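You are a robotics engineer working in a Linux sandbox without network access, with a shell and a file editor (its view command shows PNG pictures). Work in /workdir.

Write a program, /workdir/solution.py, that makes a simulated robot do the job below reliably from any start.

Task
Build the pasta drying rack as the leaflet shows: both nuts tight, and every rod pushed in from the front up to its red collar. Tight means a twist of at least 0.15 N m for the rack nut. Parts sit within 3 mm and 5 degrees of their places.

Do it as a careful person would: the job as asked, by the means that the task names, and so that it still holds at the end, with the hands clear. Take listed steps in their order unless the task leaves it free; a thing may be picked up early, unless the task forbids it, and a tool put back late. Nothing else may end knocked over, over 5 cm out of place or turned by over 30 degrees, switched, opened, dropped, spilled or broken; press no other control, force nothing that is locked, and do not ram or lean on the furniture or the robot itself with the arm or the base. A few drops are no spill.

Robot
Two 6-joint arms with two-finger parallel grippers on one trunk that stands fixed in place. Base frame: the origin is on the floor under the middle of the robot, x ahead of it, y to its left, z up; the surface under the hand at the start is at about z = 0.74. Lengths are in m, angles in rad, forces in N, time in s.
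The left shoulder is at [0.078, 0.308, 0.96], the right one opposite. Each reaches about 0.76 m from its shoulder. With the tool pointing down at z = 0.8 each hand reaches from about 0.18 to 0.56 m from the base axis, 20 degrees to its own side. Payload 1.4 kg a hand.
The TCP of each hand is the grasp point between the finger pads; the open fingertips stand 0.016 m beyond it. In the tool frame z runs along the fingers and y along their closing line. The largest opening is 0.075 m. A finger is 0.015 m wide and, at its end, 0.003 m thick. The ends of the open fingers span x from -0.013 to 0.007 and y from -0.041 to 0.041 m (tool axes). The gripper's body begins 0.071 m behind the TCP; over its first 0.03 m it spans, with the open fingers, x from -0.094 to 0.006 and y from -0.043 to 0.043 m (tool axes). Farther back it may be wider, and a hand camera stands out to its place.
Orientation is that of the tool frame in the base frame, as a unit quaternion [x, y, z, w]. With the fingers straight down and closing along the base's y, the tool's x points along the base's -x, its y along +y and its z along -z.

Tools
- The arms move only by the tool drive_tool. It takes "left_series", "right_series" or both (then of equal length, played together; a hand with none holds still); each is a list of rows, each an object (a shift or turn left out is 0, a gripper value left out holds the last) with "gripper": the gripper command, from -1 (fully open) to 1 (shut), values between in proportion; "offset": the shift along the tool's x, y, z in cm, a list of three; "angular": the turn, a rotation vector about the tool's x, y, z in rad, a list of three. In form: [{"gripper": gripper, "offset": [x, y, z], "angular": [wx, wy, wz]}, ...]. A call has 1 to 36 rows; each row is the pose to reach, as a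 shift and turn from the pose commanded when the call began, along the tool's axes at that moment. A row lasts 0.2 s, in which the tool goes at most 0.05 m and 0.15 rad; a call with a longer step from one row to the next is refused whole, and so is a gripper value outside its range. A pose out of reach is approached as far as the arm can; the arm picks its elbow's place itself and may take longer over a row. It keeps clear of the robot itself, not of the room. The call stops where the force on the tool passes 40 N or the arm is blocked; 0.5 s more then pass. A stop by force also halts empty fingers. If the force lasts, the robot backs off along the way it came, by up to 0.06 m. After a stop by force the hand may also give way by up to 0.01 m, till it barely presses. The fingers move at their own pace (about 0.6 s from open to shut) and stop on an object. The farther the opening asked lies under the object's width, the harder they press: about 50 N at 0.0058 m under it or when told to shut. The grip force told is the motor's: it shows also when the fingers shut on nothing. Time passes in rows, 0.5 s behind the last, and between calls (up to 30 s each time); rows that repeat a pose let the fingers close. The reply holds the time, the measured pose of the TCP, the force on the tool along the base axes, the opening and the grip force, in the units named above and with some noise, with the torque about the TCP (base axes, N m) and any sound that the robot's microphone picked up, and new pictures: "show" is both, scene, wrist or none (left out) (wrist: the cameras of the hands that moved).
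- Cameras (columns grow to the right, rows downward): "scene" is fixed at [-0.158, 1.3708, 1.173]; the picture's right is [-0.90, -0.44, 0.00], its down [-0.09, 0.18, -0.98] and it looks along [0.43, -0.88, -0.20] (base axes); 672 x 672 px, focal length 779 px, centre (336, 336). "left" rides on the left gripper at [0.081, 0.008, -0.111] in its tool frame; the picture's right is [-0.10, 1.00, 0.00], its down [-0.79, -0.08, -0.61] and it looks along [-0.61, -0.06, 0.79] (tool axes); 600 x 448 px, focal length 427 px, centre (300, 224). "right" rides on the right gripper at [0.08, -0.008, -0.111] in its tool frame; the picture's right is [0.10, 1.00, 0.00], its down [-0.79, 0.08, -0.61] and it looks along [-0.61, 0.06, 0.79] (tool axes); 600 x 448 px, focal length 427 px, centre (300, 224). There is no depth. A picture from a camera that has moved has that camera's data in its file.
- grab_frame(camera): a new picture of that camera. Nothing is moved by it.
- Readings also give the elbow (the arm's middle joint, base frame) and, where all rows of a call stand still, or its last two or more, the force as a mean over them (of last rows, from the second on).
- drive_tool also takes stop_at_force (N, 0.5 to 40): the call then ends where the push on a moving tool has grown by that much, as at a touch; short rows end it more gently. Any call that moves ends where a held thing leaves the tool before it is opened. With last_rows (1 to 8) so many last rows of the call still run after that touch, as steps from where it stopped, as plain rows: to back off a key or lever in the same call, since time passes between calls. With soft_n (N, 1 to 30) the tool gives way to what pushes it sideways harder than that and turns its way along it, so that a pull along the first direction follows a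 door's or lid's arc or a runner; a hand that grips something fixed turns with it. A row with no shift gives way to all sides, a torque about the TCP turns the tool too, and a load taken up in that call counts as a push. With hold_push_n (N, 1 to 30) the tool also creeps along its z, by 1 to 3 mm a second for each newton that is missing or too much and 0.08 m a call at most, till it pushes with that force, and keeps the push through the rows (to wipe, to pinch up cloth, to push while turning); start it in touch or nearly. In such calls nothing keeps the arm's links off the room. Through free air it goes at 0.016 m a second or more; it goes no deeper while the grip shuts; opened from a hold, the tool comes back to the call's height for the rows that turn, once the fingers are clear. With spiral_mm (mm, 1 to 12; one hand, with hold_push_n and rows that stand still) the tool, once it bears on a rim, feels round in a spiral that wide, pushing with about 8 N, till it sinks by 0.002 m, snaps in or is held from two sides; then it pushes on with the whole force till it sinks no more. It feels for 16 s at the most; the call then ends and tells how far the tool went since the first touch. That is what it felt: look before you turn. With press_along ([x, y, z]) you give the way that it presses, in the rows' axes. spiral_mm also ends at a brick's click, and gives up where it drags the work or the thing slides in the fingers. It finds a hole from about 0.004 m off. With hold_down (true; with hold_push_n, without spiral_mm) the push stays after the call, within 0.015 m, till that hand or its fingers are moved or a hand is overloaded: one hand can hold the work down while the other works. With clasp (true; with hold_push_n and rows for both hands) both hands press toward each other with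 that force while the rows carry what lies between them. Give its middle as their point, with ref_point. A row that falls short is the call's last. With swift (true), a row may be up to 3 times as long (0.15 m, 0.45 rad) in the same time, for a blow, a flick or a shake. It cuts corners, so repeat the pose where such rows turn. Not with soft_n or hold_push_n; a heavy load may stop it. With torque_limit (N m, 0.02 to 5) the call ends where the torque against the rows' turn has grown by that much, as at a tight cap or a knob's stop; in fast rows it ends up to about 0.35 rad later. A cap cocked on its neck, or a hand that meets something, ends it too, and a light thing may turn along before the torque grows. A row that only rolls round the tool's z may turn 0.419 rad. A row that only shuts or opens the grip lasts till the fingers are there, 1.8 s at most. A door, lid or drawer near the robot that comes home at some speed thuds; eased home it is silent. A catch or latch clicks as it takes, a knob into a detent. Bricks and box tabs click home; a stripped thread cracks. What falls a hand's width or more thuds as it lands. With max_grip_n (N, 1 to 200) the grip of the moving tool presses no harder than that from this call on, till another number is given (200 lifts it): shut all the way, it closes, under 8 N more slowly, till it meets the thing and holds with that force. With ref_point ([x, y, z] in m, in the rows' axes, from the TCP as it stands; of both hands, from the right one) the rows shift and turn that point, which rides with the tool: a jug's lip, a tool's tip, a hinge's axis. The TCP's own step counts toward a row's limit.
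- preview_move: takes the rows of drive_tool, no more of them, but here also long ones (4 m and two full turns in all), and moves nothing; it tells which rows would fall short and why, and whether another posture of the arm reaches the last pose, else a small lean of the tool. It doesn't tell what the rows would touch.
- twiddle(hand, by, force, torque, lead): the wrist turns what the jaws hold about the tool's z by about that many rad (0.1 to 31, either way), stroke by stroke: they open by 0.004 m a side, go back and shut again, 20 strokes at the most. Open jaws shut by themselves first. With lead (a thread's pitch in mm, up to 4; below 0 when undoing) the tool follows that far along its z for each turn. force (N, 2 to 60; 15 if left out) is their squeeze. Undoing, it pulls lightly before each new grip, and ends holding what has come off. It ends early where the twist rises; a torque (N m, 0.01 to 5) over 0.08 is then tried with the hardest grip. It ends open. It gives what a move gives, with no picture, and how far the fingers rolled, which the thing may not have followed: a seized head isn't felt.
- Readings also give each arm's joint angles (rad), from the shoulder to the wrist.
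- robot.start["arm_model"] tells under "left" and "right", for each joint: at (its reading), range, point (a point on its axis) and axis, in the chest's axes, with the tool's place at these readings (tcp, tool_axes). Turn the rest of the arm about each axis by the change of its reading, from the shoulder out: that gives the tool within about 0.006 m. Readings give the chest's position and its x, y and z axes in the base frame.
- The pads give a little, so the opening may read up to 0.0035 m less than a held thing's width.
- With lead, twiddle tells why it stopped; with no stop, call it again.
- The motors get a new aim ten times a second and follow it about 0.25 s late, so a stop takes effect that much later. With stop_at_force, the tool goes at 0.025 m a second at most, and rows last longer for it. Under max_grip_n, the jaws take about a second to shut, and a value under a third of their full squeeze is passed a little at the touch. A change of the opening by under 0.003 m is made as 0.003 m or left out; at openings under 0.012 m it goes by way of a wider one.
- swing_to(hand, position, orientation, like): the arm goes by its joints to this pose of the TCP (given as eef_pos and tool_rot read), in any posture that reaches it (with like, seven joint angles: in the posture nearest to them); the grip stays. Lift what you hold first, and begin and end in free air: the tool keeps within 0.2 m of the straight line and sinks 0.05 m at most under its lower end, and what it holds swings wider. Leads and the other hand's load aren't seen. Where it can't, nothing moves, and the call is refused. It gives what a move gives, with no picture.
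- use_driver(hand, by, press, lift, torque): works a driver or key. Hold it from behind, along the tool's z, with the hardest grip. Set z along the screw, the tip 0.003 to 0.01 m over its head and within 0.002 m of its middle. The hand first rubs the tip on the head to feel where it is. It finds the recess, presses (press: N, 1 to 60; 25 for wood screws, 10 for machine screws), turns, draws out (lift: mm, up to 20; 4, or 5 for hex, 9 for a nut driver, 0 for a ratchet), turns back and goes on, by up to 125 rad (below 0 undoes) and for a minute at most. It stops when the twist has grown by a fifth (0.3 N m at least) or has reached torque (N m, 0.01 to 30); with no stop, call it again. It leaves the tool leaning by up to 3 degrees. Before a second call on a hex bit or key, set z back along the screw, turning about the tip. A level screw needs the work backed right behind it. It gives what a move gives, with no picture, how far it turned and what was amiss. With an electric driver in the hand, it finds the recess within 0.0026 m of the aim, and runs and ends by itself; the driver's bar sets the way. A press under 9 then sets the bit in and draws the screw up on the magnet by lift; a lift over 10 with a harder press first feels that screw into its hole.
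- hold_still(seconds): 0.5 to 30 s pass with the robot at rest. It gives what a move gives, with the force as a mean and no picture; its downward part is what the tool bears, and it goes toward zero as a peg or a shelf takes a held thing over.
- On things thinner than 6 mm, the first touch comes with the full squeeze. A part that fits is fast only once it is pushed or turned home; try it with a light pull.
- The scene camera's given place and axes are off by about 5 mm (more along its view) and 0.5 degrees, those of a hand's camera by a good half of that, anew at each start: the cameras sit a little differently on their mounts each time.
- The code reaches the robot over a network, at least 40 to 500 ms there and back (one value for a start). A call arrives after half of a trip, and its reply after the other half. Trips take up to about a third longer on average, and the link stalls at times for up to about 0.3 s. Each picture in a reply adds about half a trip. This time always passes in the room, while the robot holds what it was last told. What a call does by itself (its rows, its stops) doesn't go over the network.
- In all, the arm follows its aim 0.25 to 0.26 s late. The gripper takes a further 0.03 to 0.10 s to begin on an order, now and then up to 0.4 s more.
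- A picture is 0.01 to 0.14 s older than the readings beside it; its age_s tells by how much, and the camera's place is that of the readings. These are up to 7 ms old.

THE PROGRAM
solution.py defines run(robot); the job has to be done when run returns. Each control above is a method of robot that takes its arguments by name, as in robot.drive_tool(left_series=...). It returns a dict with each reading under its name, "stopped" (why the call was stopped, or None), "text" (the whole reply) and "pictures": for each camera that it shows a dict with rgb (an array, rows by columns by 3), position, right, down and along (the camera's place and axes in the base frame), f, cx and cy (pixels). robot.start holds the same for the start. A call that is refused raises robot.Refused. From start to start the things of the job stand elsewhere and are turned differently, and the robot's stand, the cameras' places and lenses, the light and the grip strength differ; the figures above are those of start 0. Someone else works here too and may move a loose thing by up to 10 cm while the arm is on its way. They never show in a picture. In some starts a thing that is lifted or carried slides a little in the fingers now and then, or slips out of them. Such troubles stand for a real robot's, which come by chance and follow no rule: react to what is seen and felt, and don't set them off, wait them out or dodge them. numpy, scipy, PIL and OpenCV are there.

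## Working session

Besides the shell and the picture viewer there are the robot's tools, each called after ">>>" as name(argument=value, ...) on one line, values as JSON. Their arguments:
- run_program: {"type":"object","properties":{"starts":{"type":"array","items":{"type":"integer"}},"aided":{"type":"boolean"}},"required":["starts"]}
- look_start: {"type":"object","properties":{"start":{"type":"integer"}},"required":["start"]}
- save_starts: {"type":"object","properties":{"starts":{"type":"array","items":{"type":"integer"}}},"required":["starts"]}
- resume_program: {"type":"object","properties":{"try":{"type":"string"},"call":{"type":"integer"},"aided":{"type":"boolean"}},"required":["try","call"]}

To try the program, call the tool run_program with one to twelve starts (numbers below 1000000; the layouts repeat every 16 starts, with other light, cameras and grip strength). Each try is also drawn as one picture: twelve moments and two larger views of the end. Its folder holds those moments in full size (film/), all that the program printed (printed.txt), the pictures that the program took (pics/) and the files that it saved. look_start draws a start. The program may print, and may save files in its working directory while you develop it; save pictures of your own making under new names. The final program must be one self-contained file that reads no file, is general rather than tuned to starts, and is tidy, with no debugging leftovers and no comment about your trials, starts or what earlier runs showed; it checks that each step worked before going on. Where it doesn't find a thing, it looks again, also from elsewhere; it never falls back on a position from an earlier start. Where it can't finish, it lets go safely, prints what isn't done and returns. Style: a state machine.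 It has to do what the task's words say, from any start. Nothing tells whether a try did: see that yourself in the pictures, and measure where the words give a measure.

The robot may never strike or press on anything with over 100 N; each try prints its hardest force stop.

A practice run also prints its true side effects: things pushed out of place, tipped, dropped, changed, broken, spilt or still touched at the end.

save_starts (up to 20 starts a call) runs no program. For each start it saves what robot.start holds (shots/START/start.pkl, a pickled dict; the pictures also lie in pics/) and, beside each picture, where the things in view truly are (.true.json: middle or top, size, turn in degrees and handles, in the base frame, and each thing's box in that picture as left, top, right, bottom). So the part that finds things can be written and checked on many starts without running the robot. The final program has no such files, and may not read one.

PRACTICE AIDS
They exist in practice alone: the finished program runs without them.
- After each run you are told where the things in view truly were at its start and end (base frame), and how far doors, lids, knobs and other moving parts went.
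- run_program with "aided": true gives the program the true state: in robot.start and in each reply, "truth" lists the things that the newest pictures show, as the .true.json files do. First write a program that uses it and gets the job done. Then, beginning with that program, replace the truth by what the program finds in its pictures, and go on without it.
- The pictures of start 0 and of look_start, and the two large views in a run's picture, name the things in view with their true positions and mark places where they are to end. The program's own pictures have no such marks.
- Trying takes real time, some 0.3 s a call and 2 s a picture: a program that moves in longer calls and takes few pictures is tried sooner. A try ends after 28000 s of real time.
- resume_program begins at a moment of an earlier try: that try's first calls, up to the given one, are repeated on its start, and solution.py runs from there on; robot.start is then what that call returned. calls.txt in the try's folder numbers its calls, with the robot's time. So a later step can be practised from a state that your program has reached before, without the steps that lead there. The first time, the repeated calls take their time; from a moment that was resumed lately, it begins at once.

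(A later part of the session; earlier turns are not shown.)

View /tmp/m.png

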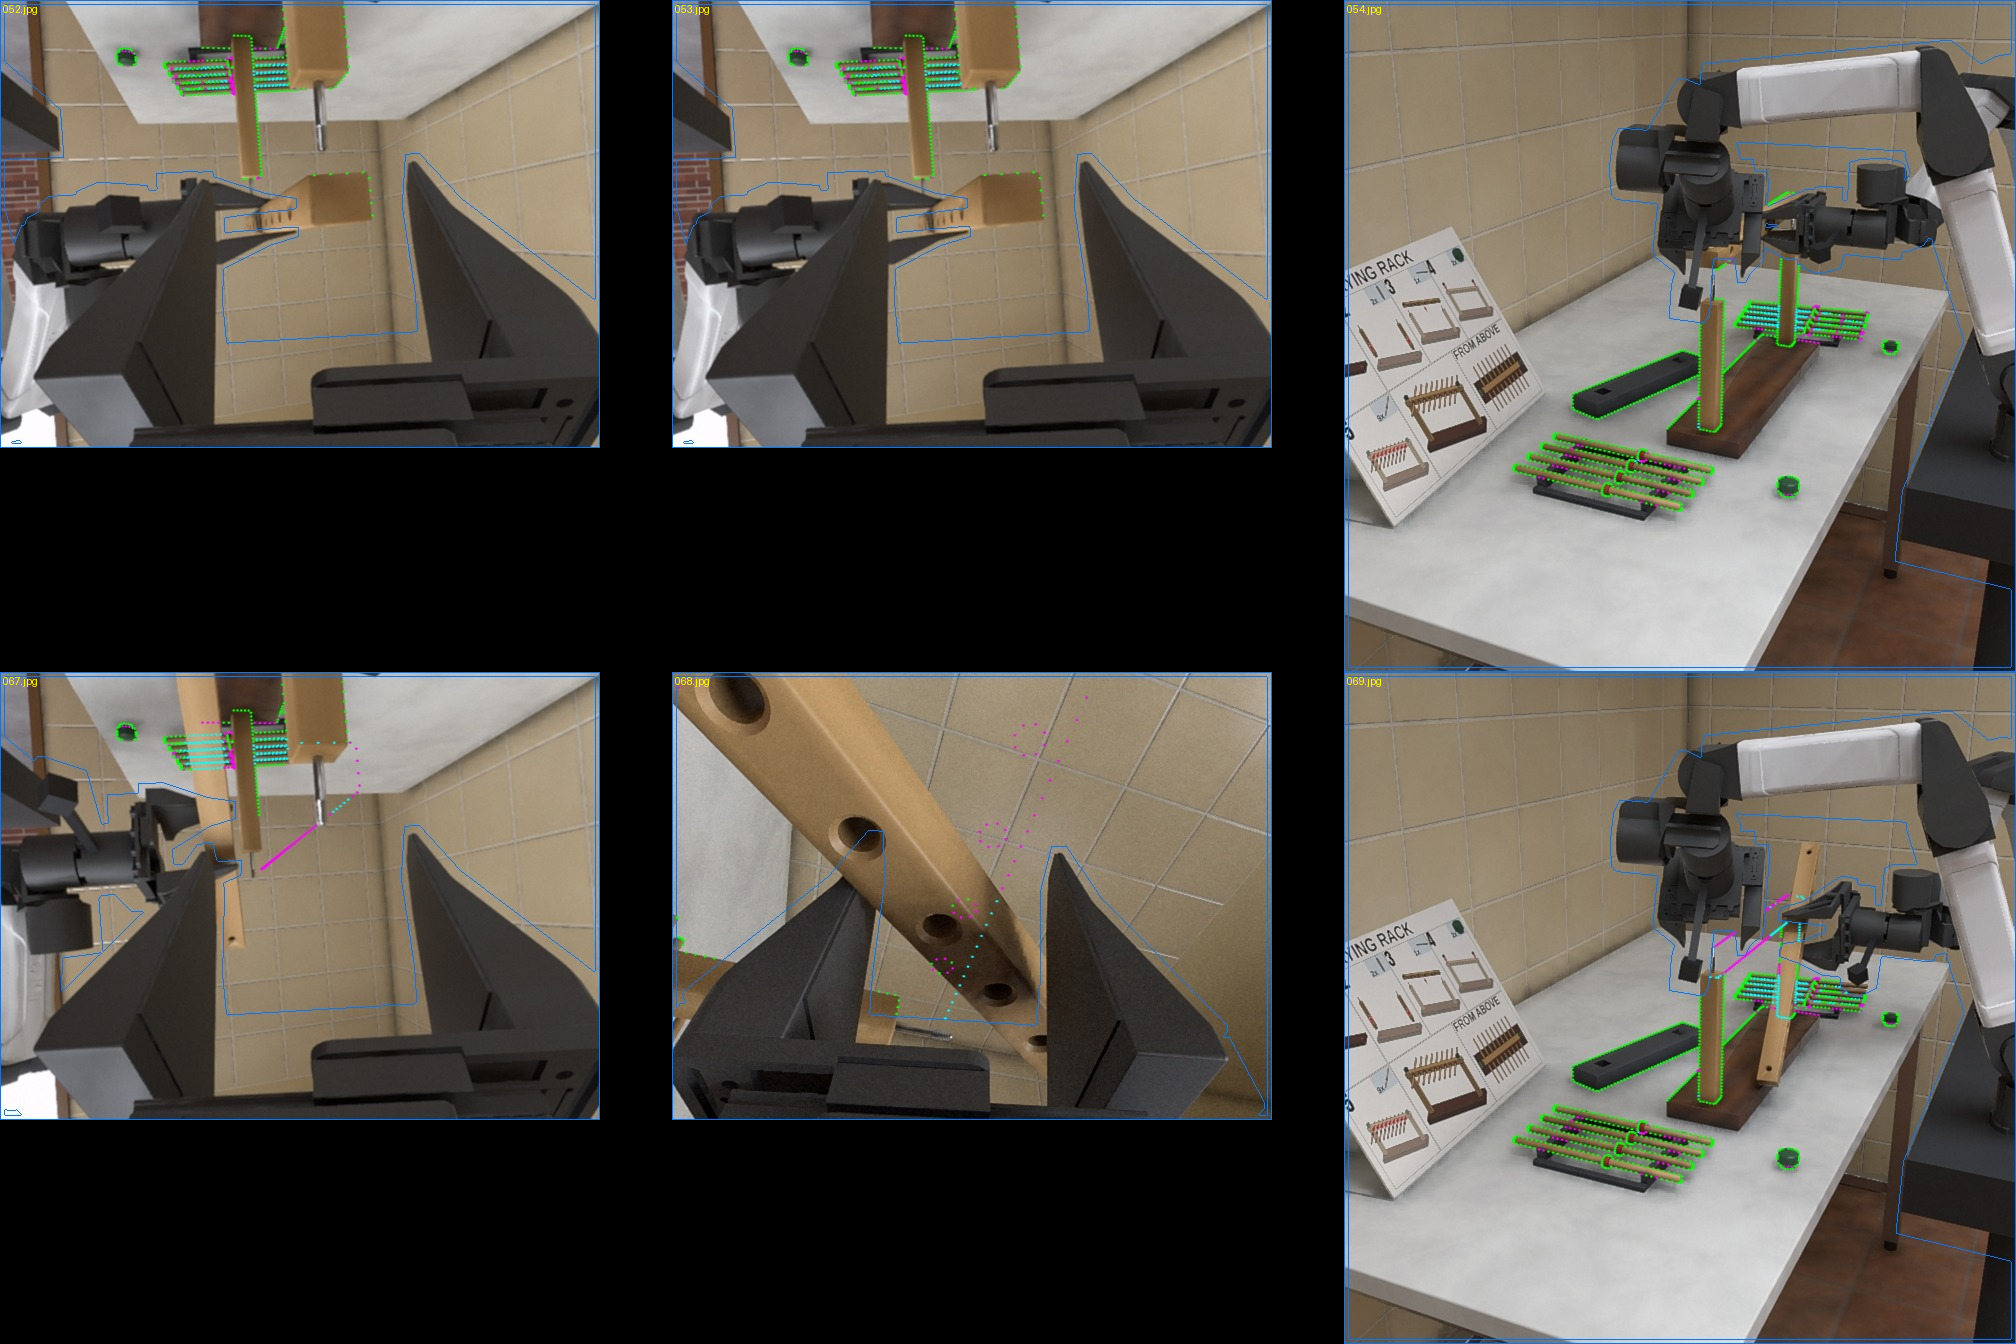

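```bash
cd /workdir; grep -c recovered runs/036_*/dbg.txt | tr '\n' ' '; echo; grep -h "recovered rod" runs/036_*/dbg.txt | head; echo; grep -n -B12 -A12 -m2 "recovered rod \[ 5\.[27]" runs/040_*/dbg.txt | cut -d- -f2- | cut -c1-190 | head -60
```

```text
runs/036_start112/dbg.txt:3 runs/036_start113/dbg.txt:6 runs/036_start114/dbg.txt:6 runs/036_start115/dbg.txt:0 runs/036_start116/dbg.txt:0 runs/036_start117/dbg.txt:1 runs/036_start118/dbg.txt:0 runs/036_start119/dbg.txt:0 runs/036_start120/dbg.txt:3 runs/036_start124/dbg.txt:15 runs/036_start126/dbg.txt:2 runs/036_start127/dbg.txt:5 
recovered rod [ 6.2 -0.1  0.1] [ 0.06 -0.04 -0.03] (93, 107, 142) from (77, 94, 127)
recovered rod [ 3.7 -0.1  0.9] [ 0.17 -0.8  -0.18] (101, 117, 152) from (61, 97, 138)
recovered rod [ 6.7  0.1 -0.2] [-0.    0.04  0.01] (94, 117, 148) from (75, 108, 147)
recovered rod [3.  0.1 0.9] [-0.08 -0.05 -0.05] (100, 122, 150) from (87, 107, 140)
recovered rod [2.9 0.2 0.9] [ 0.02 -0.04  0.03] (100, 122, 150) from (100, 122, 150)
recovered rod [ 0.1  0.1 -0.8] [0.06 0.17 0.05] (84, 92, 141) from (63, 87, 141)
recovered rod [-0.   0.2 -0.9] [0.   0.13 0.05] (84, 92, 142) from (84, 92, 141)
recovered rod [ 2.8 -0.5 -2. ] [-0.19 -1.26 -0.02] (77, 89, 94) from (68, 89, 93)
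recovered rod [ 4.  -0.6  0.5] [-0.03 -0.29  0.04] (97, 126, 132) from (82, 119, 126)
recovered rod [ 3.9 -0.6  0.5] [-0.04 -0.24  0.03] (97, 126, 132) from (97, 126, 132)

470-confirm rod (79, 84, 84)
471-grasp rod right width 8.9 miss [0.  0.3 0.3]
472-  pic 179 c785 right jump [-0.8  0.4 -0.2] [-0.05  0.19 -0.03] 0.2s rod:29/32/32
473-rod -0.076 right roll 0.0
474-  pic 180 c789 right jump [ 0.   0.3 -0.3] [0.06 0.01 0.11] 0.5s base:61/63/63 beam:74/82/86 rest:71/71/71 post:48/50/53,82/82/82 nut:21/26/28 rod:30/31/35
475-  pic 181 c790 scene jump [ 0.  -0.1 -0. ] [ 0. -0.  0.] 0.3s base:53/57/57 beam:22/22/31 rest:52/54/54 post:76/77/77,78/79/83 nut:27/30/30 rod:21/23/45
476-doubts [2.3]
477-watch left off -25.42 rise 22 0.11
478-  pic 182 c792 left jump [-0.2  0.5  0.1] [0.08 0.02 0.13] 0.2s base:15/15/15 beam:32/33/44 post:3/3/3 nut:30/30/30 rod:19/25/37
479-  pic 183 c793 left jump [-0.1  0.2  0.1] [ 0.01 -0.01  0.04] 0.2s base:15/15/15 beam:32/33/44 post:3/3/3 nut:29/30/30 rod:21/26/37
480-  pic 184 c794 scene jump [ 0.  -0.1 -0. ] [-0. -0. -0.] 0.2s base:53/57/57 beam:44/44/57 rest:53/54/54 post:85/86/86,77/78/82 nut:26/30/30,28/30/30 rod:19/20/43
481-  pic 185 c795 right jump [-0.1 -0.  -0.1] [-0.01 -0.   -0.01] 0.4s base:61/62/62 beam:78/82/87 rest:71/71/71 post:46/48/52,82/82/82 nut:23/26/28 rod:29/31/35
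0.3] [0.01 0.27 0.06] (81, 91, 122) from (69, 77, 115)
483-  pic 186 c803 left jump [-0.1  0.1  0.1] [ 0.01 -0.01  0.04] 0.3s base:15/15/15 beam:32/33/44 post:3/3/3 nut:29/29/29 rod:22/22/33
484-line up rod 2.0
485-  pic 187 c806 left jump [-0.1  0.1  0.1] [0.01 0.   0.03] 0.1s base:15/15/15 beam:31/33/44 post:3/3/3 nut:29/29/29 rod:20/21/33
486-line up rod 0.7
487-   creep -1.0 [-0.9 -0.3  0.4] [-2.1 -3.3 -1.5]
488-   creep 2.0 [ 2.3 -0.8  1. ] [-0.8  0.1  0.7]
489-   creep 5.0 [ 4.6 -0.1  0.4] [-0.9  4.1  2.8]
490-   creep 8.0 [ 8.7  0.2 -0.1] [-1.8 -0.4  0.4]
491-   creep 11.0 [11.3  0.2 -0.5] [ 0.   1.  -0.7]
492-  pic 188 c813 left jump [-0.1  0.1  0.1] [ 0.   -0.01  0.03] 0.8s base:14/14/14 beam:31/31/42 post:2/2/2 nut:27/29/29 rod:20/20/27
493-threaded [ 0. -0.  1.] depth 11.3 12.8 sway -1.5
494-  pic 189 c816 left jump [-0.1  0.1  0.1] [ 0.   -0.01  0.04] 0.8s base:14/14/14 beam:30/31/42 post:2/2/2 nut:28/29/29 rod:17/19/26
-
606-confirm rod (71, 84, 84)
607-grasp rod left width 8.8 miss [-1.6  1.5 -0.1]
608-  pic 245 c956 left jump [-0.2 -0.3 -0.1] [-0.06  0.08 -0.04] 0.8s base:7/7/7 rest:27/28/28 rod:33/35/36
609-rod 0.076 left roll 0.0
610-  pic 246 c960 left jump [ 0.1 -0.1 -0. ] [-0.04  0.02  0.02] 1.4s base:58/60/60 beam:30/35/45 rest:59/59/68 post:39/40/40,78/80/80 nut:18/29/30 rod:25/26/35
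611-  pic 247 c961 scene jump [0. 0. 0.] [0. 0. 0.] 1.0s base:46/55/55 beam:34/40/76 rest:61/61/76 post:47/47/49,85/86/86 nut:22/28/28,24/29/29 rod:48/54/73
612-doubts [2.2]
613-watch right off 22.53 rise 22 0.11
614-  pic 248 c963 right jump [-0.3 -0.   0.4] [ 0.04 -0.04  0.01] 0.6s base:7/7/7 beam:28/29/42 nut:23/28/28 rod:25/26/43
615-  pic 249 c964 right jump [-0.1 -0.1  0.1] [-0.01 -0.01 -0.01] 0.7s base:7/7/7 beam:29/29/42 nut:22/28/28 rod:25/26/43
616-  pic 250 c965 scene jump [0. 0. 0.] [0. 0. 0.] 0.7s base:46/55/55 beam:40/43/77 rest:62/62/76 post:48/48/49,85/86/86 nut:21/28/28,24/29/29 rod:44/52/72
617-  pic 251 c966 left jump [ 0.1 -0.  -0. ] [-0.   -0.01  0.02] 1.2s base:58/59/60 beam:31/37/44 rest:59/60/68 post:39/40/41,80/80/80 nut:20/28/28 rod:24/28/35
0.   0.2] [ 0.    0.   -0.02] (123, 127, 161) from (93, 106, 150)
619-  pic 252 c974 right jump [ 0.  -0.1  0. ] [-0.   -0.01 -0.01] 0.7s base:8/8/8 beam:29/29/41 nut:22/28/28 rod:39/44/49
620-line up rod 2.6
621-  pic 253 c977 right jump [ 0. -0.  0.] [-0.   -0.   -0.01] 0.3s base:8/8/8 beam:28/28/41 nut:21/28/28 rod:37/42/49
622-line up rod 0.8
623-   creep -1.0 [-0.1 -1.2  2.4] [-3.5  1.8 -1.5]
624-   creep 2.0 [2.5 0.  0.5] [-3.5  2.1 -3.5]
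625-   creep 5.0 [ 5.  -0.3  0. ] [-2.1 -0.4 -1.9]
626-   creep 8.0 [7.4 0.3 0.3] [-2.9  0.5 -0.4]
627-   creep 11.0 [11.4  0.2 -0.4] [-0.7 -0.1 -0.5]
628-  pic 254 c984 right jump [-0. -0.  0.] [ 0.   -0.01 -0.  ] 1.6s base:8/8/8 beam:28/28/41 nut:20/28/28 rod:37/41/41
629-threaded [ 0. -0.  1.] depth 11.4 11.4 sway -0.0
630-  pic 255 c988 right jump [-0.  0.  0.] [ 0.01 -0.01  0.  ] 1.3s base:8/8/8 beam:28/28/41 nut:17/28/28 rod:36/38/38
```

```bash
cd /workdir; for r in 144 158 159 151; do echo "#### $r"; grep -n -B16 "SETBACK NUT" runs/040_start$r/dbg.txt | grep -v "feed left" | sed -E 's/base:[0-9/]+ //; s/rest:[0-9/]+ //' | cut -c1-150; done | head -130
```

```text
#### 144
199-lowered nut [-1.8 -0.  -0. ] left 10.4 2.5
200-  pic 74 c303 right jump [-0.  0.  0.] [-0.   -0.    0.01] 0.1s beam:83/89/93 post:22/23/24 nut:6/8/11
201-line up nut 0.3
205-lowered nut [0.  1.8 0. ] left 10.4 1.7
206-  pic 75 c317 right jump [-0.  0.  0.] [ 0.   -0.    0.01] 0.1s beam:80/89/93 post:23/23/24 nut:8/8/11
207-line up nut 0.4
211-lowered nut [-0.  -1.8 -0. ] left 10.0 1.4
212:!!!!! SETBACK NUT the nut does not go into its place call 325
--
217-  pic 79 c333 scene jump [-0.   0.1  0. ] [0. 0. 0.] 0.2s beam:49/50/70 post:86/86/86,66/73/84 nut:5/5/5,2/5/5
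218-===== NUT call 333 t 674.9
219-  pic 80 c335 left jump [-0.  -0.   0.2] [-0.03 -0.09  0.01] 0.3s beam:44/47/50 post:12/12/12 nut:14/16/16
220-  pic 81 c336 scene jump [-0.   0.1  0. ] [0. 0. 0.] 0.2s beam:49/50/70 post:85/86/86,67/73/84 nut:5/5/5,6/10/10
221-  pic 82 c337 right jump [-0.1  0.   0. ] [ 0.02  0.01 -0.02] 0.1s post:2/2/5
222-recovered nut [-3.2  0.8  2.2] [ 1.16 10.8  -0.02] (25, 27, 30) from (20, 26, 26)
223-  pic 83 c338 scene jump [-0.   0.1  0. ] [0. 0. 0.] 0.2s beam:49/50/70 post:85/86/86,65/73/84 nut:5/5/5,11/12/12
224-doubts [2.1]
225-watch right off 6.88 rise 10 0.05
226-  pic 84 c340 right jump [0.1 0.2 0.2] [ 0.05 -0.06  0.05] 0.1s beam:26/33/41 nut:14/15/15
227-doubts [1.3]
228-watch right off 55.18 rise 10 0.05
229-  pic 85 c342 right jump [-0.2 -0.1 -0.2] [-0.05  0.06  0.02] 0.1s beam:50/55/63 post:18/18/18 nut:10/11/16
230-  pic 86 c343 right jump [-0. -0.  0.] [ 0.    0.   -0.01] 0.1s beam:50/55/63 post:18/18/18 nut:11/12/19
231-  pic 87 c344 scene jump [-0.  0.  0.] [ 0. -0.  0.] 0.2s beam:50/50/70 post:86/86/86,70/74/84 nut:5/5/5,10/10/10
232-  pic 88 c345 left jump [-0.  0.  0.] [ 0.01 -0.    0.01] 0.1s beam:43/47/50 post:13/13/13 nut:10/14/17
233:!!!!! SETBACK NUT the nut has shifted in the hand call 345
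#### 158
226-  pic 72 c339 scene jump [ 0. -0.  0.] [ 0. -0. -0.] 0.3s beam:71/76/97 post:60/60/74,82/83/84 nut:24/27/27,4/4/4
227-  pic 73 c340 right jump [ 0.1 -0.   0. ] [-0.01 -0.02 -0.01] 0.1s beam:59/62/66 post:6/6/6,15/18/21 nut:5/7/7
228-recovered nut [-1.3 -1.3 -0.4] [-5.74  5.51 -0.08] (25, 32, 34) from (18, 26, 28)
229-  pic 74 c341 scene jump [0. 0. 0.] [ 0. -0. -0.] 0.2s beam:71/76/97 post:60/60/74,82/83/85 nut:24/27/27,5/5/5
230-doubts [2.6]
231-watch right off 5.44 rise 10 0.19
232-  pic 75 c343 right jump [ 0.4 -0.3  0.2] [ 0.01 -0.1  -0.06] 0.1s beam:38/41/63 post:1/1/3 nut:8/8/16
233-  pic 76 c344 right jump [ 0. -0.  0.] [ 0.   -0.01  0.01] 0.1s beam:40/41/63 post:1/1/3 nut:9/9/15
234-  pic 77 c345 scene jump [0. 0. 0.] [ 0. -0. -0.] 0.2s beam:71/75/96 post:59/59/74,82/83/84 nut:24/27/27,3/5/5
235-  pic 78 c346 left jump [ 0.  -0.1 -0.1] [ 0.    0.   -0.01] 0.2s beam:18/18/21 post:0/0/1 nut:14/17/19
236-doubts [1.5]
237-watch right off 41.24 rise 10 0.19
238-  pic 79 c348 right jump [0.  0.1 0.1] [-0.09 -0.04 -0.  ] 0.3s beam:104/109/115 post:34/35/37 nut:11/15/26
239-  pic 80 c349 right jump [0.  0.1 0. ] [-0.01 -0.01 -0.01] 0.2s beam:104/109/115 post:33/35/37 nut:12/16/27
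240-  pic 81 c350 scene jump [0. 0. 0.] [ 0. -0. -0.] 0.3s beam:72/74/94 post:60/60/73,82/83/84 nut:24/27/27,3/3/3
241-  pic 82 c351 left jump [ 0. -0. -0.] [ 0. -0. -0.] 0.2s beam:19/19/22 post:0/0/1 nut:13/17/19
242:!!!!! SETBACK NUT the nut has shifted in the hand call 351
--
318-  pic 107 c525 scene jump [ 0. -0.  0.] [ 0.  0. -0.] 0.5s beam:71/72/84 post:47/48/64,83/84/85 nut:22/24/24
319-  pic 108 c526 left jump [ 0.  -0.1  0. ] [-0.02 -0.02  0.01] 0.2s beam:37/38/42 nut:19/22/24
320-  pic 109 c528 right jump [ 0.4 -0.3  0.1] [-0.02 -0.1  -0.01] 1.0s beam:73/87/116 post:1/1/1,25/25/28 nut:6/13/16,18/29/29
321-  pic 110 c529 scene jump [ 0. -0.  0.] [ 0. -0. -0.] 0.5s beam:71/71/86 post:49/51/64,83/84/85 nut:3/3/3,22/24/24
322-  pic 111 c530 left jump [ 0.  -0.1 -0. ] [-0.02 -0.01  0.  ] 0.2s beam:36/37/40 nut:19/22/24
323-recovered nut [-1.3 -2.5 -0.1] [-7.78  4.54 -0.07] (17, 19, 21) from (9, 16, 19)
324-  pic 112 c531 scene jump [ 0. -0.  0.] [ 0. -0. -0.] 0.5s beam:72/72/88 post:50/51/64,83/84/85 nut:3/3/3,22/24/24
325-doubts [2.8]
326-watch left off -2.77 rise 10 0.05
327-  pic 113 c533 left jump [0.6 0.3 0.5] [-0.03 -0.21  0.04] 0.3s beam:27/28/42 post:9/9/9 nut:6/8/11
328-  pic 114 c534 left jump [0. 0. 0.] [-0.01 -0.01  0.  ] 0.3s beam:29/29/42 post:9/9/9 nut:6/8/11
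329-  pic 115 c535 scene jump [ 0.  0. -0.] [ 0. -0. -0.] 0.5s beam:76/76/93 post:63/64/77,83/84/85 nut:27/29/29
330-  pic 116 c536 right jump [ 0.1 -0.1  0.1] [ 0.01 -0.02  0.01] 0.6s beam:82/92/117 post:1/1/1,25/25/28 nut:14/15/18,17/29/29
331-doubts [1.7]
332-watch left off -38.57 rise 10 0.11
333-  pic 117 c538 left jump [ 0.2  0.2 -0. ] [-0.   -0.03  0.08] 0.3s beam:77/86/93 post:25/25/26 nut:3/7/12
334:!!!!! SETBACK NUT the nut has shifted in the hand call 538
--
373-lowered nut [-1.8 -0.  -0. ] left 11.3 1.1
374-  pic 131 c627 left jump [ 0. -0. -0.] [-0.01 -0.   -0.02] 0.2s beam:81/81/89 post:24/24/26 nut:11/11/15
375-line up nut 1.9
376-  pic 132 c634 left jump [ 0. -0.  0.] [-0.   -0.01 -0.01] 0.1s beam:77/77/89 post:25/25/26 nut:8/9/14
377-line up nut 0.4
381-lowered nut [0.  1.8 0. ] left 11.3 1.3
382-  pic 133 c649 left jump [-0. -0. -0.] [-0.    0.   -0.02] 0.1s beam:79/79/89 post:24/24/26 nut:7/7/14
383-line up nut 0.3
388-lowered nut [-0.  -1.8 -0. ] left 10.7 1.6
389:!!!!! SETBACK NUT the nut does not go into its place call 658
#### 159
222-grasp nut right width 26.2 miss [-0.3  0.8  0.5]
223-  pic 79 c371 right jump [-0.3  0.1 -0.1] [-0.01  0.08 -0.01] 0.9s post:14/14/14,24/24/28 nut:7/12/16
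224-  pic 80 c373 right jump [0.1 0.1 0.1] [ 0.01 -0.04  0.03] 2.4s beam:59/92/117 post:2/2/2,31/32/32 nut:7/13/16,16/29/29
225-  pic 81 c374 scene jump [ 0.  0. -0.] [-0. -0. -0.] 0.5s beam:31/31/70 post:61/66/84,82/82/86 nut:2/3/3,28/30/30
226-  pic 82 c375 left jump [-0.   0.  -0.1] [ 0.    0.04 -0.01] 0.2s beam:49/49/52 post:2/2/2 nut:19/23/26
227-recovered nut [-1.1 -1.8 -0.5] [-8.    4.96 -0.04] (15, 17, 20) from (9, 16, 19)
228-  pic 83 c376 scene jump [-0.  0. -0.] [-0. -0.  0.] 0.5s beam:36/36/70 post:66/69/84,77/78/86 nut:1/1/1,27/30/30
229-doubts [4.3]
230-watch left off 0.84 rise 10 0.11
231-  pic 84 c378 left jump [0.5 0.5 0.3] [ 0.04 -0.11  0.12] 0.5s beam:40/42/57 post:20/20/22 nut:9/10/11
232-  pic 85 c379 left jump [-0.  0.  0.] [0.   0.01 0.01] 0.3s beam:43/44/58 post:20/20/22 nut:10/10/12
233-  pic 86 c380 scene jump [-0.  0. -0.] [-0. -0.  0.] 0.5s beam:42/42/70 post:59/63/84,82/83/86 nut:27/31/31
234-  pic 87 c381 right jump [0.1 0.  0.1] [-0.01 -0.01  0.03] 0.8s beam:81/100/119 post:2/2/2,30/31/32 nut:14/16/19,25/29/29
235-doubts [1.3]
236-watch left off -34.96 rise 10 0.19
237-  pic 88 c383 left jump [-0.1  0.1  0. ] [ 0.02  0.01 -0.08] 0.3s beam:105/108/114 post:38/39/40 nut:2/4/4
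238:!!!!! SETBACK NUT the nut has shifted in the hand call 383
#### 151
139-  pic 50 c203 scene jump [-0. -0.  0.] [ 0. -0.  0.] 0.2s beam:108/111/124 post:40/40/40,53/53/61 nut:22/22/22
140-  pic 51 c204 right jump [ 0.2 -0.2  0.1] [-0.01 -0.02 -0.01] 0.2s beam:58/58/62 post:30/30/34,11/12/13 nut:8/10/10
141-  pic 52 c206 left jump [ 0.3 -0.4 -0. ] [-0.03 -0.05 -0.02] 0.2s beam:29/29/31 post:1/1/1 nut:7/13/16
142-  pic 53 c207 scene jump [-0.  0. -0.] [-0. -0. -0.] 0.2s beam:80/82/91 post:54/54/62 nut:22/22/22
143-  pic 54 c208 right jump [-0.  -0.1  0. ] [-0.   -0.   -0.01] 0.1s beam:57/57/62 post:28/28/34,11/12/13 nut:11/12/13
144-  pic 55 c209 scene jump [-0.  0.  0.] [-0. -0.  0.] 0.2s beam:79/82/91 post:51/53/62 nut:22/22/22
145-doubts [1.7]
146-watch right off 2.48 rise 10 0.05
147-  pic 56 c211 right jump [ 0.1 -0.   0. ] [-0.   -0.02 -0.  ] 0.1s beam:21/21/25 nut:13/13/16
148-  pic 57 c212 right jump [ 0. -0. -0.] [-0.   -0.01  0.01] 0.1s beam:20/22/25 nut:11/12/15
149-  pic 58 c213 scene jump [-0.1 -0.  -0. ] [ 0.   -0.01 -0.  ] 0.1s beam:13/13/13 post:37/43/43 nut:22/22/22
150-  pic 59 c214 left jump [ 0.  0. -0.] [0. 0. 0.] 0.2s beam:29/29/31 post:1/1/1 nut:7/14/17
151-recovered nut [ 0.4 -0.1 -1.5] [-2.4   6.94 -0.04] (23, 28, 39) from (18, 26, 32)
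152-doubts [2.6]
153-watch right off 63.28 rise 10 0.11
154-  pic 60 c216 right jump [ 0.1 -0.   0.2] [ 0.02 -0.05 -0.02] 0.1s beam:39/41/56 post:15/15/18 nut:10/12/21
155:!!!!! SETBACK NUT the nut has shifted in the hand call 216
```

```bash
cd /workdir; cat runs/036_*/printed.txt | sort | uniq -c; awk '/===== NUT/{c++} c==1' runs/040_start144/dbg.txt | sed -E 's/base:[0-9/]+ //; s/rest:[0-9/]+ //' | cut -c1-150 | head -48
```

```text
      2 NUT: the nut is not where it was
      1 POST: the post has shifted in the hand
      1 POST: the post slipped out of the left hand
      1 ROD: the left arm was stopped: a pose was out of reach
     12 The rack is built.
===== NUT call 206 t 475.9
pick nut left cost 1.26 [-5.8  0.  19.8] 25.0
  pic 52 c210 left jump [-0.2  0.4  0. ] [0.06 0.02 0.04] 0.1s nut:22/27/27
confirm nut (22, 27, 27)
  pic 53 c212 left jump [-0.1  0.1  0. ] [0.   0.02 0.02] 0.1s nut:19/27/27
confirm nut (19, 27, 27)
grasp nut left width 26.8 miss [-0.2 -2.5 -0.4]
  pic 54 c219 left jump [-0.1  0.2 -0. ] [0.02 0.05 0.05] 0.2s nut:10/15/18
  pic 55 c220 scene jump [-0.  0.  0.] [ 0. -0.  0.] 0.2s beam:1/3/3 post:45/46/46 nut:4/4/4,7/9/9
  pic 56 c221 right jump [ 0.  -0.   0.1] [-0.   -0.01 -0.01] 0.2s beam:62/64/70 post:5/5/6,7/7/7 nut:6/8/8
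recovered nut [ 0.4  3.4 -0.6] [13.12 -2.36  0.06] (30, 33, 35) from (23, 32, 35)
  pic 57 c223 left jump [-0.4  0.2  0. ] [ 0.07 -0.08 -0.06] 0.5s beam:46/51/54 post:24/25/25 nut:14/17/17
  pic 58 c224 scene jump [-0.   0.1  0.1] [0. 0. 0.] 0.3s beam:37/47/70 post:86/86/86,72/74/84 nut:4/4/4,4/4/4
  pic 59 c225 right jump [-0. -0.  0.] [ 0.   -0.   -0.01] 0.2s beam:63/63/70 post:5/5/6,7/7/7 nut:7/11/11
  pic 60 c226 scene jump [-0.   0.1  0. ] [ 0. -0.  0.] 0.2s beam:36/47/70 post:86/86/86,71/73/84 nut:4/4/4,4/4/4
doubts [1.7]
watch right off -5.55 rise 10 0.05
  pic 61 c228 right jump [0.  0.  0.1] [ 0.03 -0.02  0.01] 0.1s beam:32/33/46 post:13/13/14 nut:4/18/18
  pic 62 c229 right jump [ 0. -0.  0.] [ 0. -0.  0.] 0.1s beam:32/34/46 post:13/13/14 nut:4/18/18
  pic 63 c230 scene jump [-0.  0.  0.] [ 0. -0.  0.] 0.2s beam:46/48/70 post:86/86/86,73/73/84 nut:4/4/4,3/4/4
  pic 64 c231 left jump [-0.1  0.   0. ] [-0.   -0.02  0.  ] 0.3s beam:45/51/54 post:23/25/25 nut:13/16/16
doubts [1.1]
watch right off 30.25 rise 10 0.11
  pic 65 c233 right jump [-0.1  0.2  0.2] [ 0.06 -0.04  0.04] 0.1s beam:81/90/94 post:25/25/26 nut:2/14/14
  pic 66 c234 right jump [-0.  0. -0.] [-0.01 -0.02  0.01] 0.1s beam:77/89/94 post:25/25/26 nut:4/15/15
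  pic 67 c235 scene jump [-0.  0.  0.] [ 0. -0.  0.] 0.2s beam:47/49/70 post:86/86/86,74/74/84 nut:4/4/4,1/4/4
  pic 68 c236 left jump [-0.  0. -0.] [-0.   -0.01  0.01] 0.2s beam:45/50/54 post:22/24/24 nut:13/16/16
recovered nut [-2.9 -0.7  2.9] [-0.3   1.6  -0.01] (23, 30, 33) from (18, 35, 35)
  pic 69 c244 right jump [-0.1  0.  -0. ] [-0.01 -0.    0.03] 0.2s beam:78/89/93 post:25/25/26 nut:9/10/12
line up nut 1.1
  pic 70 c251 right jump [-0.1  0.  -0. ] [-0.   -0.    0.02] 0.1s beam:80/89/93 post:25/25/26 nut:8/9/12
line up nut 0.7
   feed left 10.3 force 0.0 [ 4.  -0.7  7.2]
   feed left 10.4 force 0.0 [ 3.7 -1.4  7.1]
   feed left 10.2 force 2.5 [0.4 1.3 6.1]
lowered nut [0. 0. 0.] left 10.3 2.2
  pic 71 c264 right jump [-0.  0. -0.] [-0.01 -0.01  0.  ] 0.1s beam:80/89/93 post:25/25/26 nut:9/10/12
line up nut 0.3
   feed left 10.4 force 0.0 [0.8 0.1 5.7]
   feed left 10.5 force 0.0 [-3.7  1.8  0.7]
   feed left 10.3 force 2.5 [-1.7  0.   6.1]
lowered nut [0. 0. 0.] left 10.1 2.1
  pic 72 c278 right jump [-0.  0. -0.] [-0.01 -0.01  0.  ] 0.1s beam:82/89/93 post:24/24/25 nut:9/9/12
line up nut 0.5
   feed left 10.3 force 0.0 [ 7.  -1.3  8.8]
   feed left 10.4 force 0.0 [ 5.3 -2.4  7.5]
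   feed left 10.2 force 2.5 [ 0.7 -0.2  7.5]
lowered nut [1.8 0.  0. ] left 10.1 1.3
```

```bash
cd /workdir; grep -n "def recover" -A42 dev/src_ctx8/40_world.py | cut -d- -f2- | cut -c1-160; grep -n "def present" -A26 dev/src_ctx8/70_job.py | cut -d- -f2-; grep -h "recovered nut" runs/03[0-6]_*/dbg.txt | head -30; python3 dev/mont.py /tmp/m.png 3 1 runs/040_start144/fit/05[467].jpg runs/040_start144/fit/06[159].jpg
```

```text
311:    def recover(self, picture, part):
        """Seeks a part that fits badly farther off, and moves it there if it then fits clearly better.
        For a held part the other cameras have a say."""
        tallies = {picture: part.seen}
        for camera in self.casts if part.is_held() else ():
            if camera != picture.camera:
                other = self.look(camera)
                tallies[other] = part.seen
        frame, cover, before = self.where(part), self.cover.copy(), sum(tallies.values(), UNSEEN)
        best = before.score(1) + 6, part.frame, cover, before

        def guesses():
            if not part.is_held():
                yield from ((frame, size * np.array([1, 1, 0, 0, 0, 10])) for size in (0.003, 0.008))
                return
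            tool, spread = part.parent.tool(), np.array([0.004, 0.0005, 0.004, 0.01, 0.06, 0.01])
            yield tool @ inverse(part.parent.grip.frame), spread / 2
            for angle in (0, -14, 14, -28, 28, -45, 45):
                yield turned(frame, angle * DEG * tool[:3, 1], tool[:3, 3]), spread
            middle = tool @ best[1]
            for shift in (-0.008, 0.008, -0.016, 0.016, -0.026, 0.026):
                yield shifted(middle, shift * middle[:3, LONG_AXIS[part.kind]]), spread / 2

        for guess, spread in guesses():
            self.cover = cover.copy()
            self.put(part, guess, spread, part.parent)
            self.cover = self.fit(list(tallies), [part], self.cover, False, worth=1 / len(tallies))
            self.absorb()
            change, after = difference(self.where(part), frame), part.seen
            score = after.score(1) - 200 * norm(change[:3]) - 10 * norm(change[3:])
            is_better = after.share() > 0.5 and after.matched > 1.08 * before.matched + 2 and score > best[0]
            if is_better and not any(tally.share() > 0.6 and self.tally(view, part).matched < 0.5 * tally.matched
                                     for view, tally in tallies.items()):
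                dbg('recovered', part.kind, mm(change[:3]), dg(change[3:]), tuple(after), 'from', tuple(best[3]))
                self.loosen(part, spread / 4)
                best = score, part.frame, self.cover, after
        _, part.frame, self.cover, part.seen = best

    def absorb(self):
        for part in self.known():
            part.frame = part.frame @ nudge(self.state[part.block])
            self.state[part.block] = 0

195:    def present(self, arm, host, postures, points, elevation, facings):
        """Takes the held part to the first posture. There the other hand and the room's camera look at
        the points till the part's place against its host is sure."""
        world, part = self.world, self.held(arm)
        planned = inverse(part.frame)
        self.make_room(arm, postures)
        self.go(arm, postures[0])
        self.check_hold(arm)
        slip = difference(inverse(part.frame), planned)
        if norm(slip[:3]) > 0.008 or norm(slip[3:]) > 6 * DEG:
            raise Setback("the %s has shifted in the hand" % part.kind)
        arm.retreat = arm.tool()
        self.track("scene", {host: SLIDE * [1, 1, 0, 0, 0, 0], self.base: NUDGED, part: SLIDE})
        if self.base.seen.is_amiss():
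            raise Setback("the base is not where it was")
        for count, facing in enumerate(facings):
            doubts = [norm(world.doubt(part, host, point)[:3]) for point in points]
            dbg('doubts', mm(doubts))
            if count and max(doubts) < 0.0008:
                break
            if any(self.watch(arm.partner, points[i], postures, elevation, facing=facing) for i in np.argsort(doubts)[::-1]):
                if part.seen.is_amiss(0.7):
                    self.track(arm.partner.side, {part: SLIP}, 0.75)

    def line_up(self, arm, goal, point, miss, within, square=0.012):
        """Brings the held part to goal() till the other hand sees miss() within bounds."""
        part = self.held(arm)
recovered nut [-0.  -2.2  2.8] [ 0.44 -0.08  0.04] (14, 15, 15) from (9, 16, 16)
recovered nut [-0.   2.1  1.7] [-0.82 -0.06  0.02] (13, 15, 18) from (9, 15, 18)
recovered nut [ 0.9  3.8 -1. ] [13.63 -2.96 -0.03] (13, 15, 15) from (9, 14, 17)
recovered nut [-0.3 -0.7  1.8] [-11.05   6.17  -0.04] (12, 12, 14) from (10, 14, 16)
recovered nut [ 0.3  1.2 -0.9] [ 0.1  -0.06  0.02] (11, 13, 16) from (9, 14, 17)
recovered nut [-0.2 -3.5 -0.5] [-13.94  -2.5   -0.04] (31, 38, 41) from (24, 34, 37)
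recovered nut [-1.1  1.8 -0.6] [12.26  2.25  0.02] (33, 35, 42) from (31, 38, 41)
recovered nut [-0.9  1.  -0. ] [-0. -0.  0.] (17, 25, 28) from (12, 26, 28)
recovered nut [-1.2 -1.1 -1.3] [-7.91  9.45  0.1 ] (15, 17, 20) from (8, 13, 16)
recovered nut [0.4 2.2 0.5] [ 4.95 -1.59  0.04] (30, 35, 39) from (19, 32, 38)
recovered nut [ 0.2  3.2 -0.3] [13.98 -2.47 -0.03] (25, 29, 31) from (18, 26, 30)
recovered nut [-3.7  1.1  1.9] [ 1.75 16.2   0.05] (33, 34, 43) from (19, 39, 41)
recovered nut [-2.1 -3.   0.5] [-10.05   5.68   0.05] (17, 20, 25) from (13, 21, 24)
recovered nut [-2.   0.2 -1.1] [-0.08 13.31  0.06] (17, 19, 22) from (7, 13, 17)
recovered nut [-0.8 -1.4  0.9] [ 3.34 -1.72  0.01] (27, 30, 33) from (23, 37, 42)
recovered nut [-0.3 -0.4 -0.2] [-1.77  2.1   0.01] (18, 19, 22) from (13, 17, 21)
```

View /tmp/m.png

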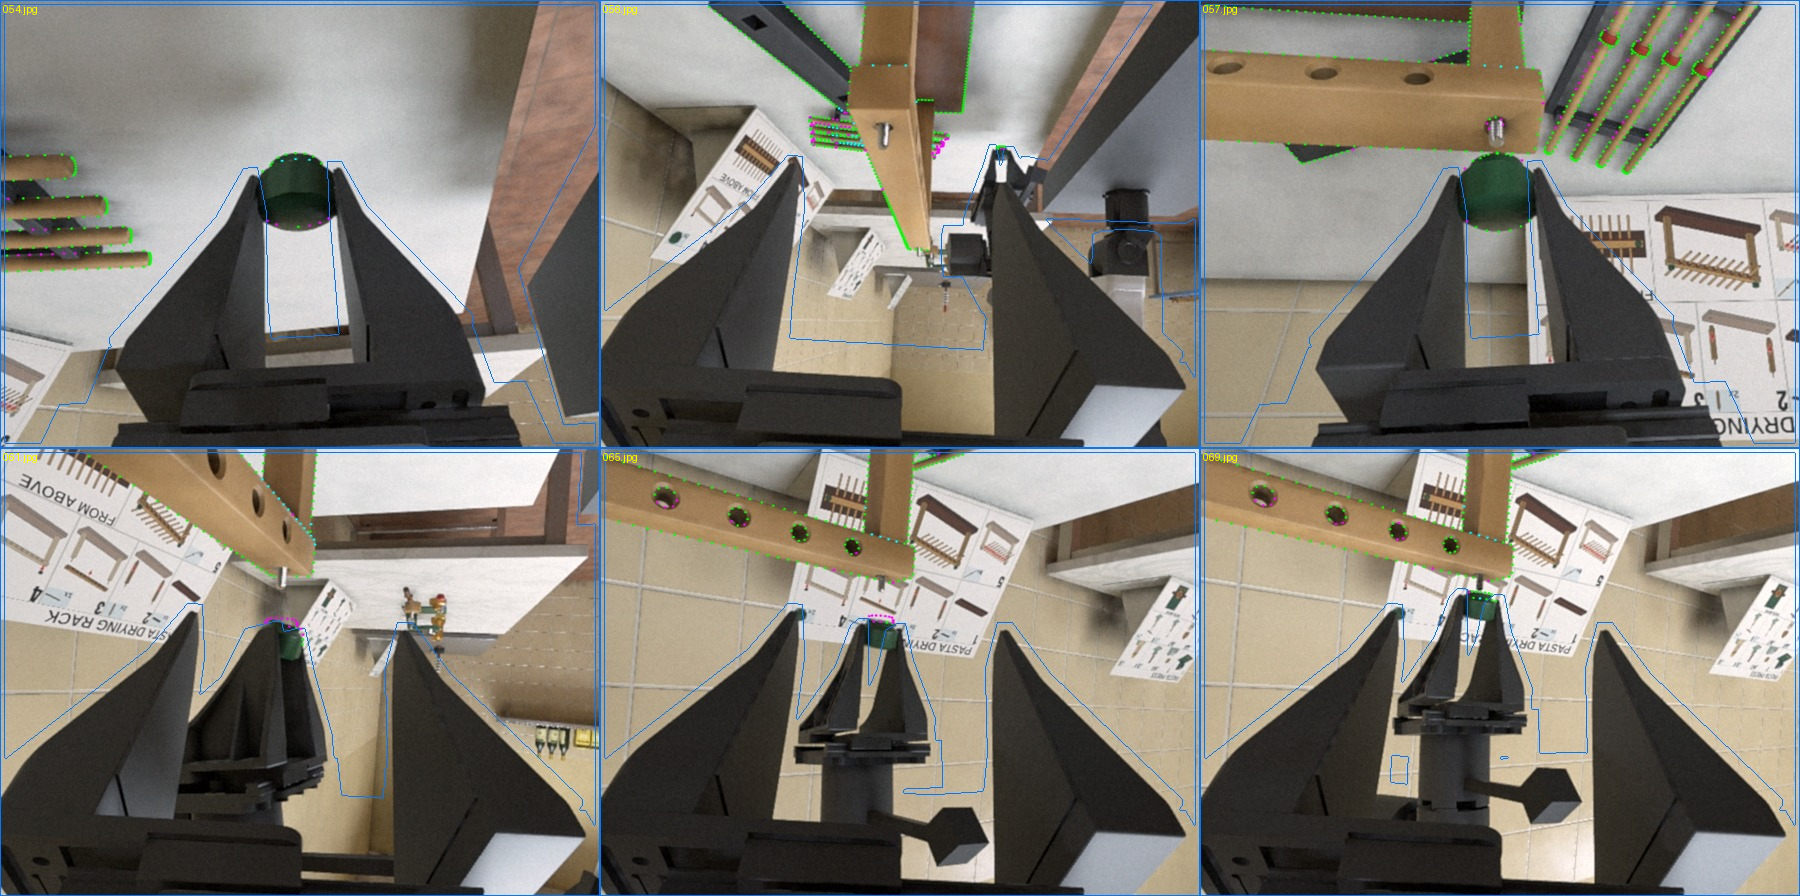

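```bash
cd /workdir; for f in $(grep -l "held nut" runs/0[23]*/dbg.txt); do grep -H -B1 -A3 "recovered nut" $f | grep -E "held nut|recovered" | cut -c6-190; done | head -70; grep -c "held nut" runs/0[23]*/dbg.txt | grep -v ":0" | tr '\n' ' '
```

```text
021_start34/dbg.txt-      held nut est-true [-1.1  1.2  0.5] true [0.449, 0.227, 1.023] -10.0 0 inhand [ 5.6 -0.7 19.5] [-0.43  0.2  -0.13]
021_start34/dbg.txt:recovered nut [0.  0.  1.1] [0.6  0.96 0.  ] 0.4117647058823529 0.7058823529411765
021_start34/dbg.txt-      held nut est-true [-1.   1.7  1.9] true [0.45, 0.229, 1.006] -10.0 1 inhand [ 5.  -0.7 18.5] [-0.98  1.46  0.21]
021_start37/dbg.txt-      held nut est-true [0.3 0.4 1. ] true [0.396, -0.044, 1.02] 42.0 0 inhand [ 5.4 -1.  19.4] [-0.01  0.3   0.17]
021_start37/dbg.txt:recovered nut [-1.6  0.1  0.3] [ 0.52  2.35 -0.  ] 0.4 0.6666666666666666
021_start37/dbg.txt-      held nut est-true [-0.9  0.3  1.3] true [0.396, -0.044, 1.02] 42.0 0 inhand [ 6.5 -0.9 18.2] [-0.41  2.65  0.48]
024_start48/dbg.txt-      held nut est-true [-0.  -1.4 -0.4] true [0.246, -0.227, 0.785] -103.0 1 inhand [ 3.5  0.1 20.8] [ 0.1   0.09 -0.05]
024_start48/dbg.txt:recovered nut [-0.   2.4  0.3] [13.89  2.5  -0.02] 13 15
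024_start48/dbg.txt-      held nut est-true [-0.5 -0.2 -1. ] true [0.38, -0.2, 1.024] -127.0 13 inhand [ 0.4  0.5 22.9] [  0.08 -14.28  -0.04]
024_start60/dbg.txt-      held nut est-true [ 0.3  0.3 -0.9] true [0.254, -0.169, 0.786] -139.0 0 inhand [ 4.1  0.  19.7] [-0.06 -0.12  0.11]
024_start60/dbg.txt:recovered nut [ 1.  -3.4  2.9] [0.95 0.2  0.01] 13 16
024_start60/dbg.txt-      held nut est-true [-1.3 -3.3  2.7] true [0.387, -0.087, 1.021] -164.0 1 inhand [ 6.1 -0.2 15.5] [-0.   -0.68  0.1 ]
024_start61/dbg.txt-      held nut est-true [ 1.1 -2.1  0. ] true [0.231, -0.253, 0.786] -93.0 0 inhand [ 4.1  0.9 20.4] [-0.19  0.11  0.09]
024_start61/dbg.txt:recovered nut [ 0.8 -3.9  3.4] [0.67 0.08 0.02] 13 16
024_start61/dbg.txt-      held nut est-true [ 0.  -2.1  2.3] true [0.383, -0.187, 1.02] -128.0 0 inhand [ 6.   0.8 16.6] [-0.13  0.05  0.07]
024_start63/dbg.txt-      held nut est-true [-1.2 -0.6  1.6] true [0.505, 0.174, 1.017] -23.0 1 inhand [ 4.8  1.1 18.1] [ 0.06  0.13 -0.34]
024_start63/dbg.txt:recovered nut [-2.2 -1.1 -0.9] [-5.92 10.68  0.08] 15 21
024_start63/dbg.txt-      held nut est-true [-0.4 -0.3 -0. ] true [0.357, -0.295, 0.785] -153.0 0 inhand [ 5.  -0.6 19. ] [ 0.04 -0.04  0.24]
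024_start63/dbg.txt:recovered nut [-2.5 -2.3 -0.6] [-8.5  10.02 -0.  ] 16 21
024_start63/dbg.txt-      held nut est-true [ 0.4 -0.6 -0.6] true [0.511, -0.197, 1.021] -120.0 13 inhand [ 8.1 -0.7 17.4] [ 0.11 12.95  0.2 ]
027_start75/dbg.txt-      held nut est-true [-1.1  0.1  0.5] true [0.463, 0.187, 1.025] 47.0 2 inhand [ 5.3  0.9 19.7] [-0.05  0.77  0.15]
027_start75/dbg.txt:recovered nut [-1.8 -1.  -0.5] [-5.81  9.8  -0.18] (14, 14, 19) from (7, 13, 16)
027_start79/dbg.txt-      held nut est-true [ 1.2 -2.2  1. ] true [0.355, -0.294, 0.786] -153.0 0 inhand [ 4.9 -0.3 17.8] [-0.13 -0.06 -0.18]
027_start79/dbg.txt:recovered nut [ 1.6  1.4 -1.3] [-1.42  1.73  0.06] (14, 15, 19) from (7, 13, 16)
027_start79/dbg.txt-      held nut est-true [ 2.3  1.2 -0.2] true [0.511, -0.202, 1.023] -135.0 2 inhand [ 4.4 -0.4 19.4] [-0.15  2.56 -0.16]
030_start103/dbg.txt-      held nut est-true [ 1.4 -2.4  0.2] true [0.218, -0.356, 0.786] -121.0 0 inhand [ 0.8 -0.3 21. ] [ 0.07 -0.01  0.08]
030_start103/dbg.txt:recovered nut [-0.  -2.2  2.8] [ 0.44 -0.08  0.04] (14, 15, 15) from (9, 16, 16)
030_start103/dbg.txt-      held nut est-true [-0.5 -2.9  4.1] true [0.343, -0.232, 1.019] -130.0 1 inhand [ 2.6 -0.6 17.4] [ 0.1  -0.44  0.08]
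030_start97/dbg.txt-      held nut est-true [-1.4  0.9  1.5] true [0.245, 0.104, 0.784] -1.0 0 inhand [ 2.9  0.7 19.7] [-0.02 -0.16  0.12]
030_start97/dbg.txt:recovered nut [-0.   2.1  1.7] [-0.82 -0.06  0.02] (13, 15, 18) from (9, 15, 18)
030_start97/dbg.txt-      held nut est-true [-3.2 -1.7  3.2] true [0.379, 0.281, 1.019] 124.0 1 inhand [ 4.   0.9 17.4] [-0.   -0.67  0.09]
030_start97/dbg.txt-      held nut est-true [ 0.3 -3.2  0.6] true [0.251, -0.076, 0.785] -155.0 0 inhand [ 4.9 -0.2 20.1] [-0.13  0.16 -0.22]
030_start97/dbg.txt:recovered nut [ 0.9  3.8 -1. ] [13.63 -2.96 -0.03] (13, 15, 15) from (9, 14, 17)
030_start97/dbg.txt-      held nut est-true [-0.9 -2.   0.6] true [0.386, -0.09, 1.024] -173.0 14 inhand [ 1.7 -0.3 22.6] [ -0.09 -14.14  -0.23]
030_start97/dbg.txt-      held nut est-true [-1.8 -2.7 -0.8] true [0.387, -0.09, 1.025] -173.0 13 inhand [ 3.  -0.1 22.7] [ -0.18 -13.1   -0.21]
030_start97/dbg.txt:recovered nut [-0.3 -0.7  1.8] [-11.05   6.17  -0.04] (12, 12, 14) from (10, 14, 16)
030_start98/dbg.txt-      held nut est-true [ 1.7 -1.2 -0.3] true [0.444, -0.141, 1.023] -61.0 0 inhand [ 3.4  0.4 20.6] [-0.04 -0.22 -0.16]
030_start98/dbg.txt:recovered nut [ 0.3  1.2 -0.9] [ 0.1  -0.06  0.02] (11, 13, 16) from (9, 14, 17)
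030_start98/dbg.txt-      held nut est-true [ 2.5 -0.9 -0.7] true [0.444, -0.141, 1.023] -61.0 0 inhand [ 3.2  0.4 21.1] [-0.03 -0.36 -0.16]
034_start109/dbg.txt-      held nut est-true [-2.   0.1  0. ] true [0.232, 0.291, 0.786] -70.0 1 inhand [ 4.5 -0.1 20.8] [ 0.11 -0.16  0.19]
034_start109/dbg.txt:recovered nut [-0.2 -3.5 -0.5] [-13.94  -2.5   -0.04] (31, 38, 41) from (24, 34, 37)
034_start109/dbg.txt:recovered nut [-1.1  1.8 -0.6] [12.26  2.25  0.02] (33, 35, 42) from (31, 38, 41)
034_start109/dbg.txt-      held nut est-true [-4.1  2.9  0.3] true [0.365, 0.186, 1.023] 51.0 12 inhand [ 6.5  0.6 20.3] [ 0.14 12.33  0.19]
034_start110/dbg.txt:recovered nut [-0.9  1.  -0. ] [-0. -0.  0.] (17, 25, 28) from (12, 26, 28)
034_start111/dbg.txt-      held nut est-true [-0.9 -2.3  0.3] true [0.355, -0.293, 0.785] -153.0 0 inhand [ 6.   0.2 17.7] [-0.15  0.08 -0.12]
034_start111/dbg.txt:recovered nut [-1.2 -1.1 -1.3] [-7.91  9.45  0.1 ] (15, 17, 20) from (8, 13, 16)
034_start111/dbg.txt-      held nut est-true [ 0.6 -2.3 -0.4] true [0.511, -0.2, 1.023] -121.0 12 inhand [ 8.4 -0.1 17.1] [-0.34 12.04 -0.12]
034_start111/dbg.txt-      held nut est-true [-0.3 -1.4  0.3] true [0.512, -0.197, 1.009] -121.0 11 inhand [ 7.7 -0.1 17.7] [-0.3  10.56 -0.17]
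034_start111/dbg.txt:recovered nut [0.4 2.2 0.5] [ 4.95 -1.59  0.04] (30, 35, 39) from (19, 32, 38)
034_start111/dbg.txt-      held nut est-true [1.7 0.5 1.4] true [0.511, -0.199, 1.011] -121.0 6 inhand [ 4.8 -0.1 19. ] [-0.28  4.08 -0.2 ]
runs/021_start34/dbg.txt:13 runs/021_start37/dbg.txt:15 runs/024_start48/dbg.txt:13 runs/024_start49/dbg.txt:17 runs/024_start51/dbg.txt:12 runs/024_start53/dbg.txt:12 runs/024_start57/dbg.txt:14 runs/024_start58/dbg.txt:12 runs/024_start60/dbg.txt:14 runs/024_start61/dbg.txt:12 runs/024_start62/dbg.txt:12 runs/024_start63/dbg.txt:30 runs/026_start64/dbg.txt:2 runs/026_start67/dbg.txt:1 runs/027_start74/dbg.txt:12 runs/027_start75/dbg.txt:18 runs/027_start76/dbg.txt:6 runs/027_start77/dbg.txt:13 runs/027_start78/dbg.txt:13 runs/027_start79/dbg.txt:12 runs/027_start80/dbg.txt:12 runs/027_start82/dbg.txt:25 runs/027_start83/dbg.txt:12 runs/027_start85/dbg.txt:14 runs/027_start87/dbg.txt:104 runs/030_start103/dbg.txt:17 runs/030_start92/dbg.txt:11 runs/030_start97/dbg.txt:18 runs/030_start98/dbg.txt:12 runs/033_start92/dbg.txt:24 runs/034_start101/dbg.txt:20 runs/034_start102/dbg.txt:25 runs/034_start104/dbg.txt:20 runs/034_start106/dbg.txt:22 runs/034_start107/dbg.txt:16 runs/034_start109/dbg.txt:18 runs/034_start110/dbg.txt:15 runs/034_start111/dbg.txt:20 runs/034_start96/dbg.txt:20 runs/034_start99/dbg.txt:16 
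```

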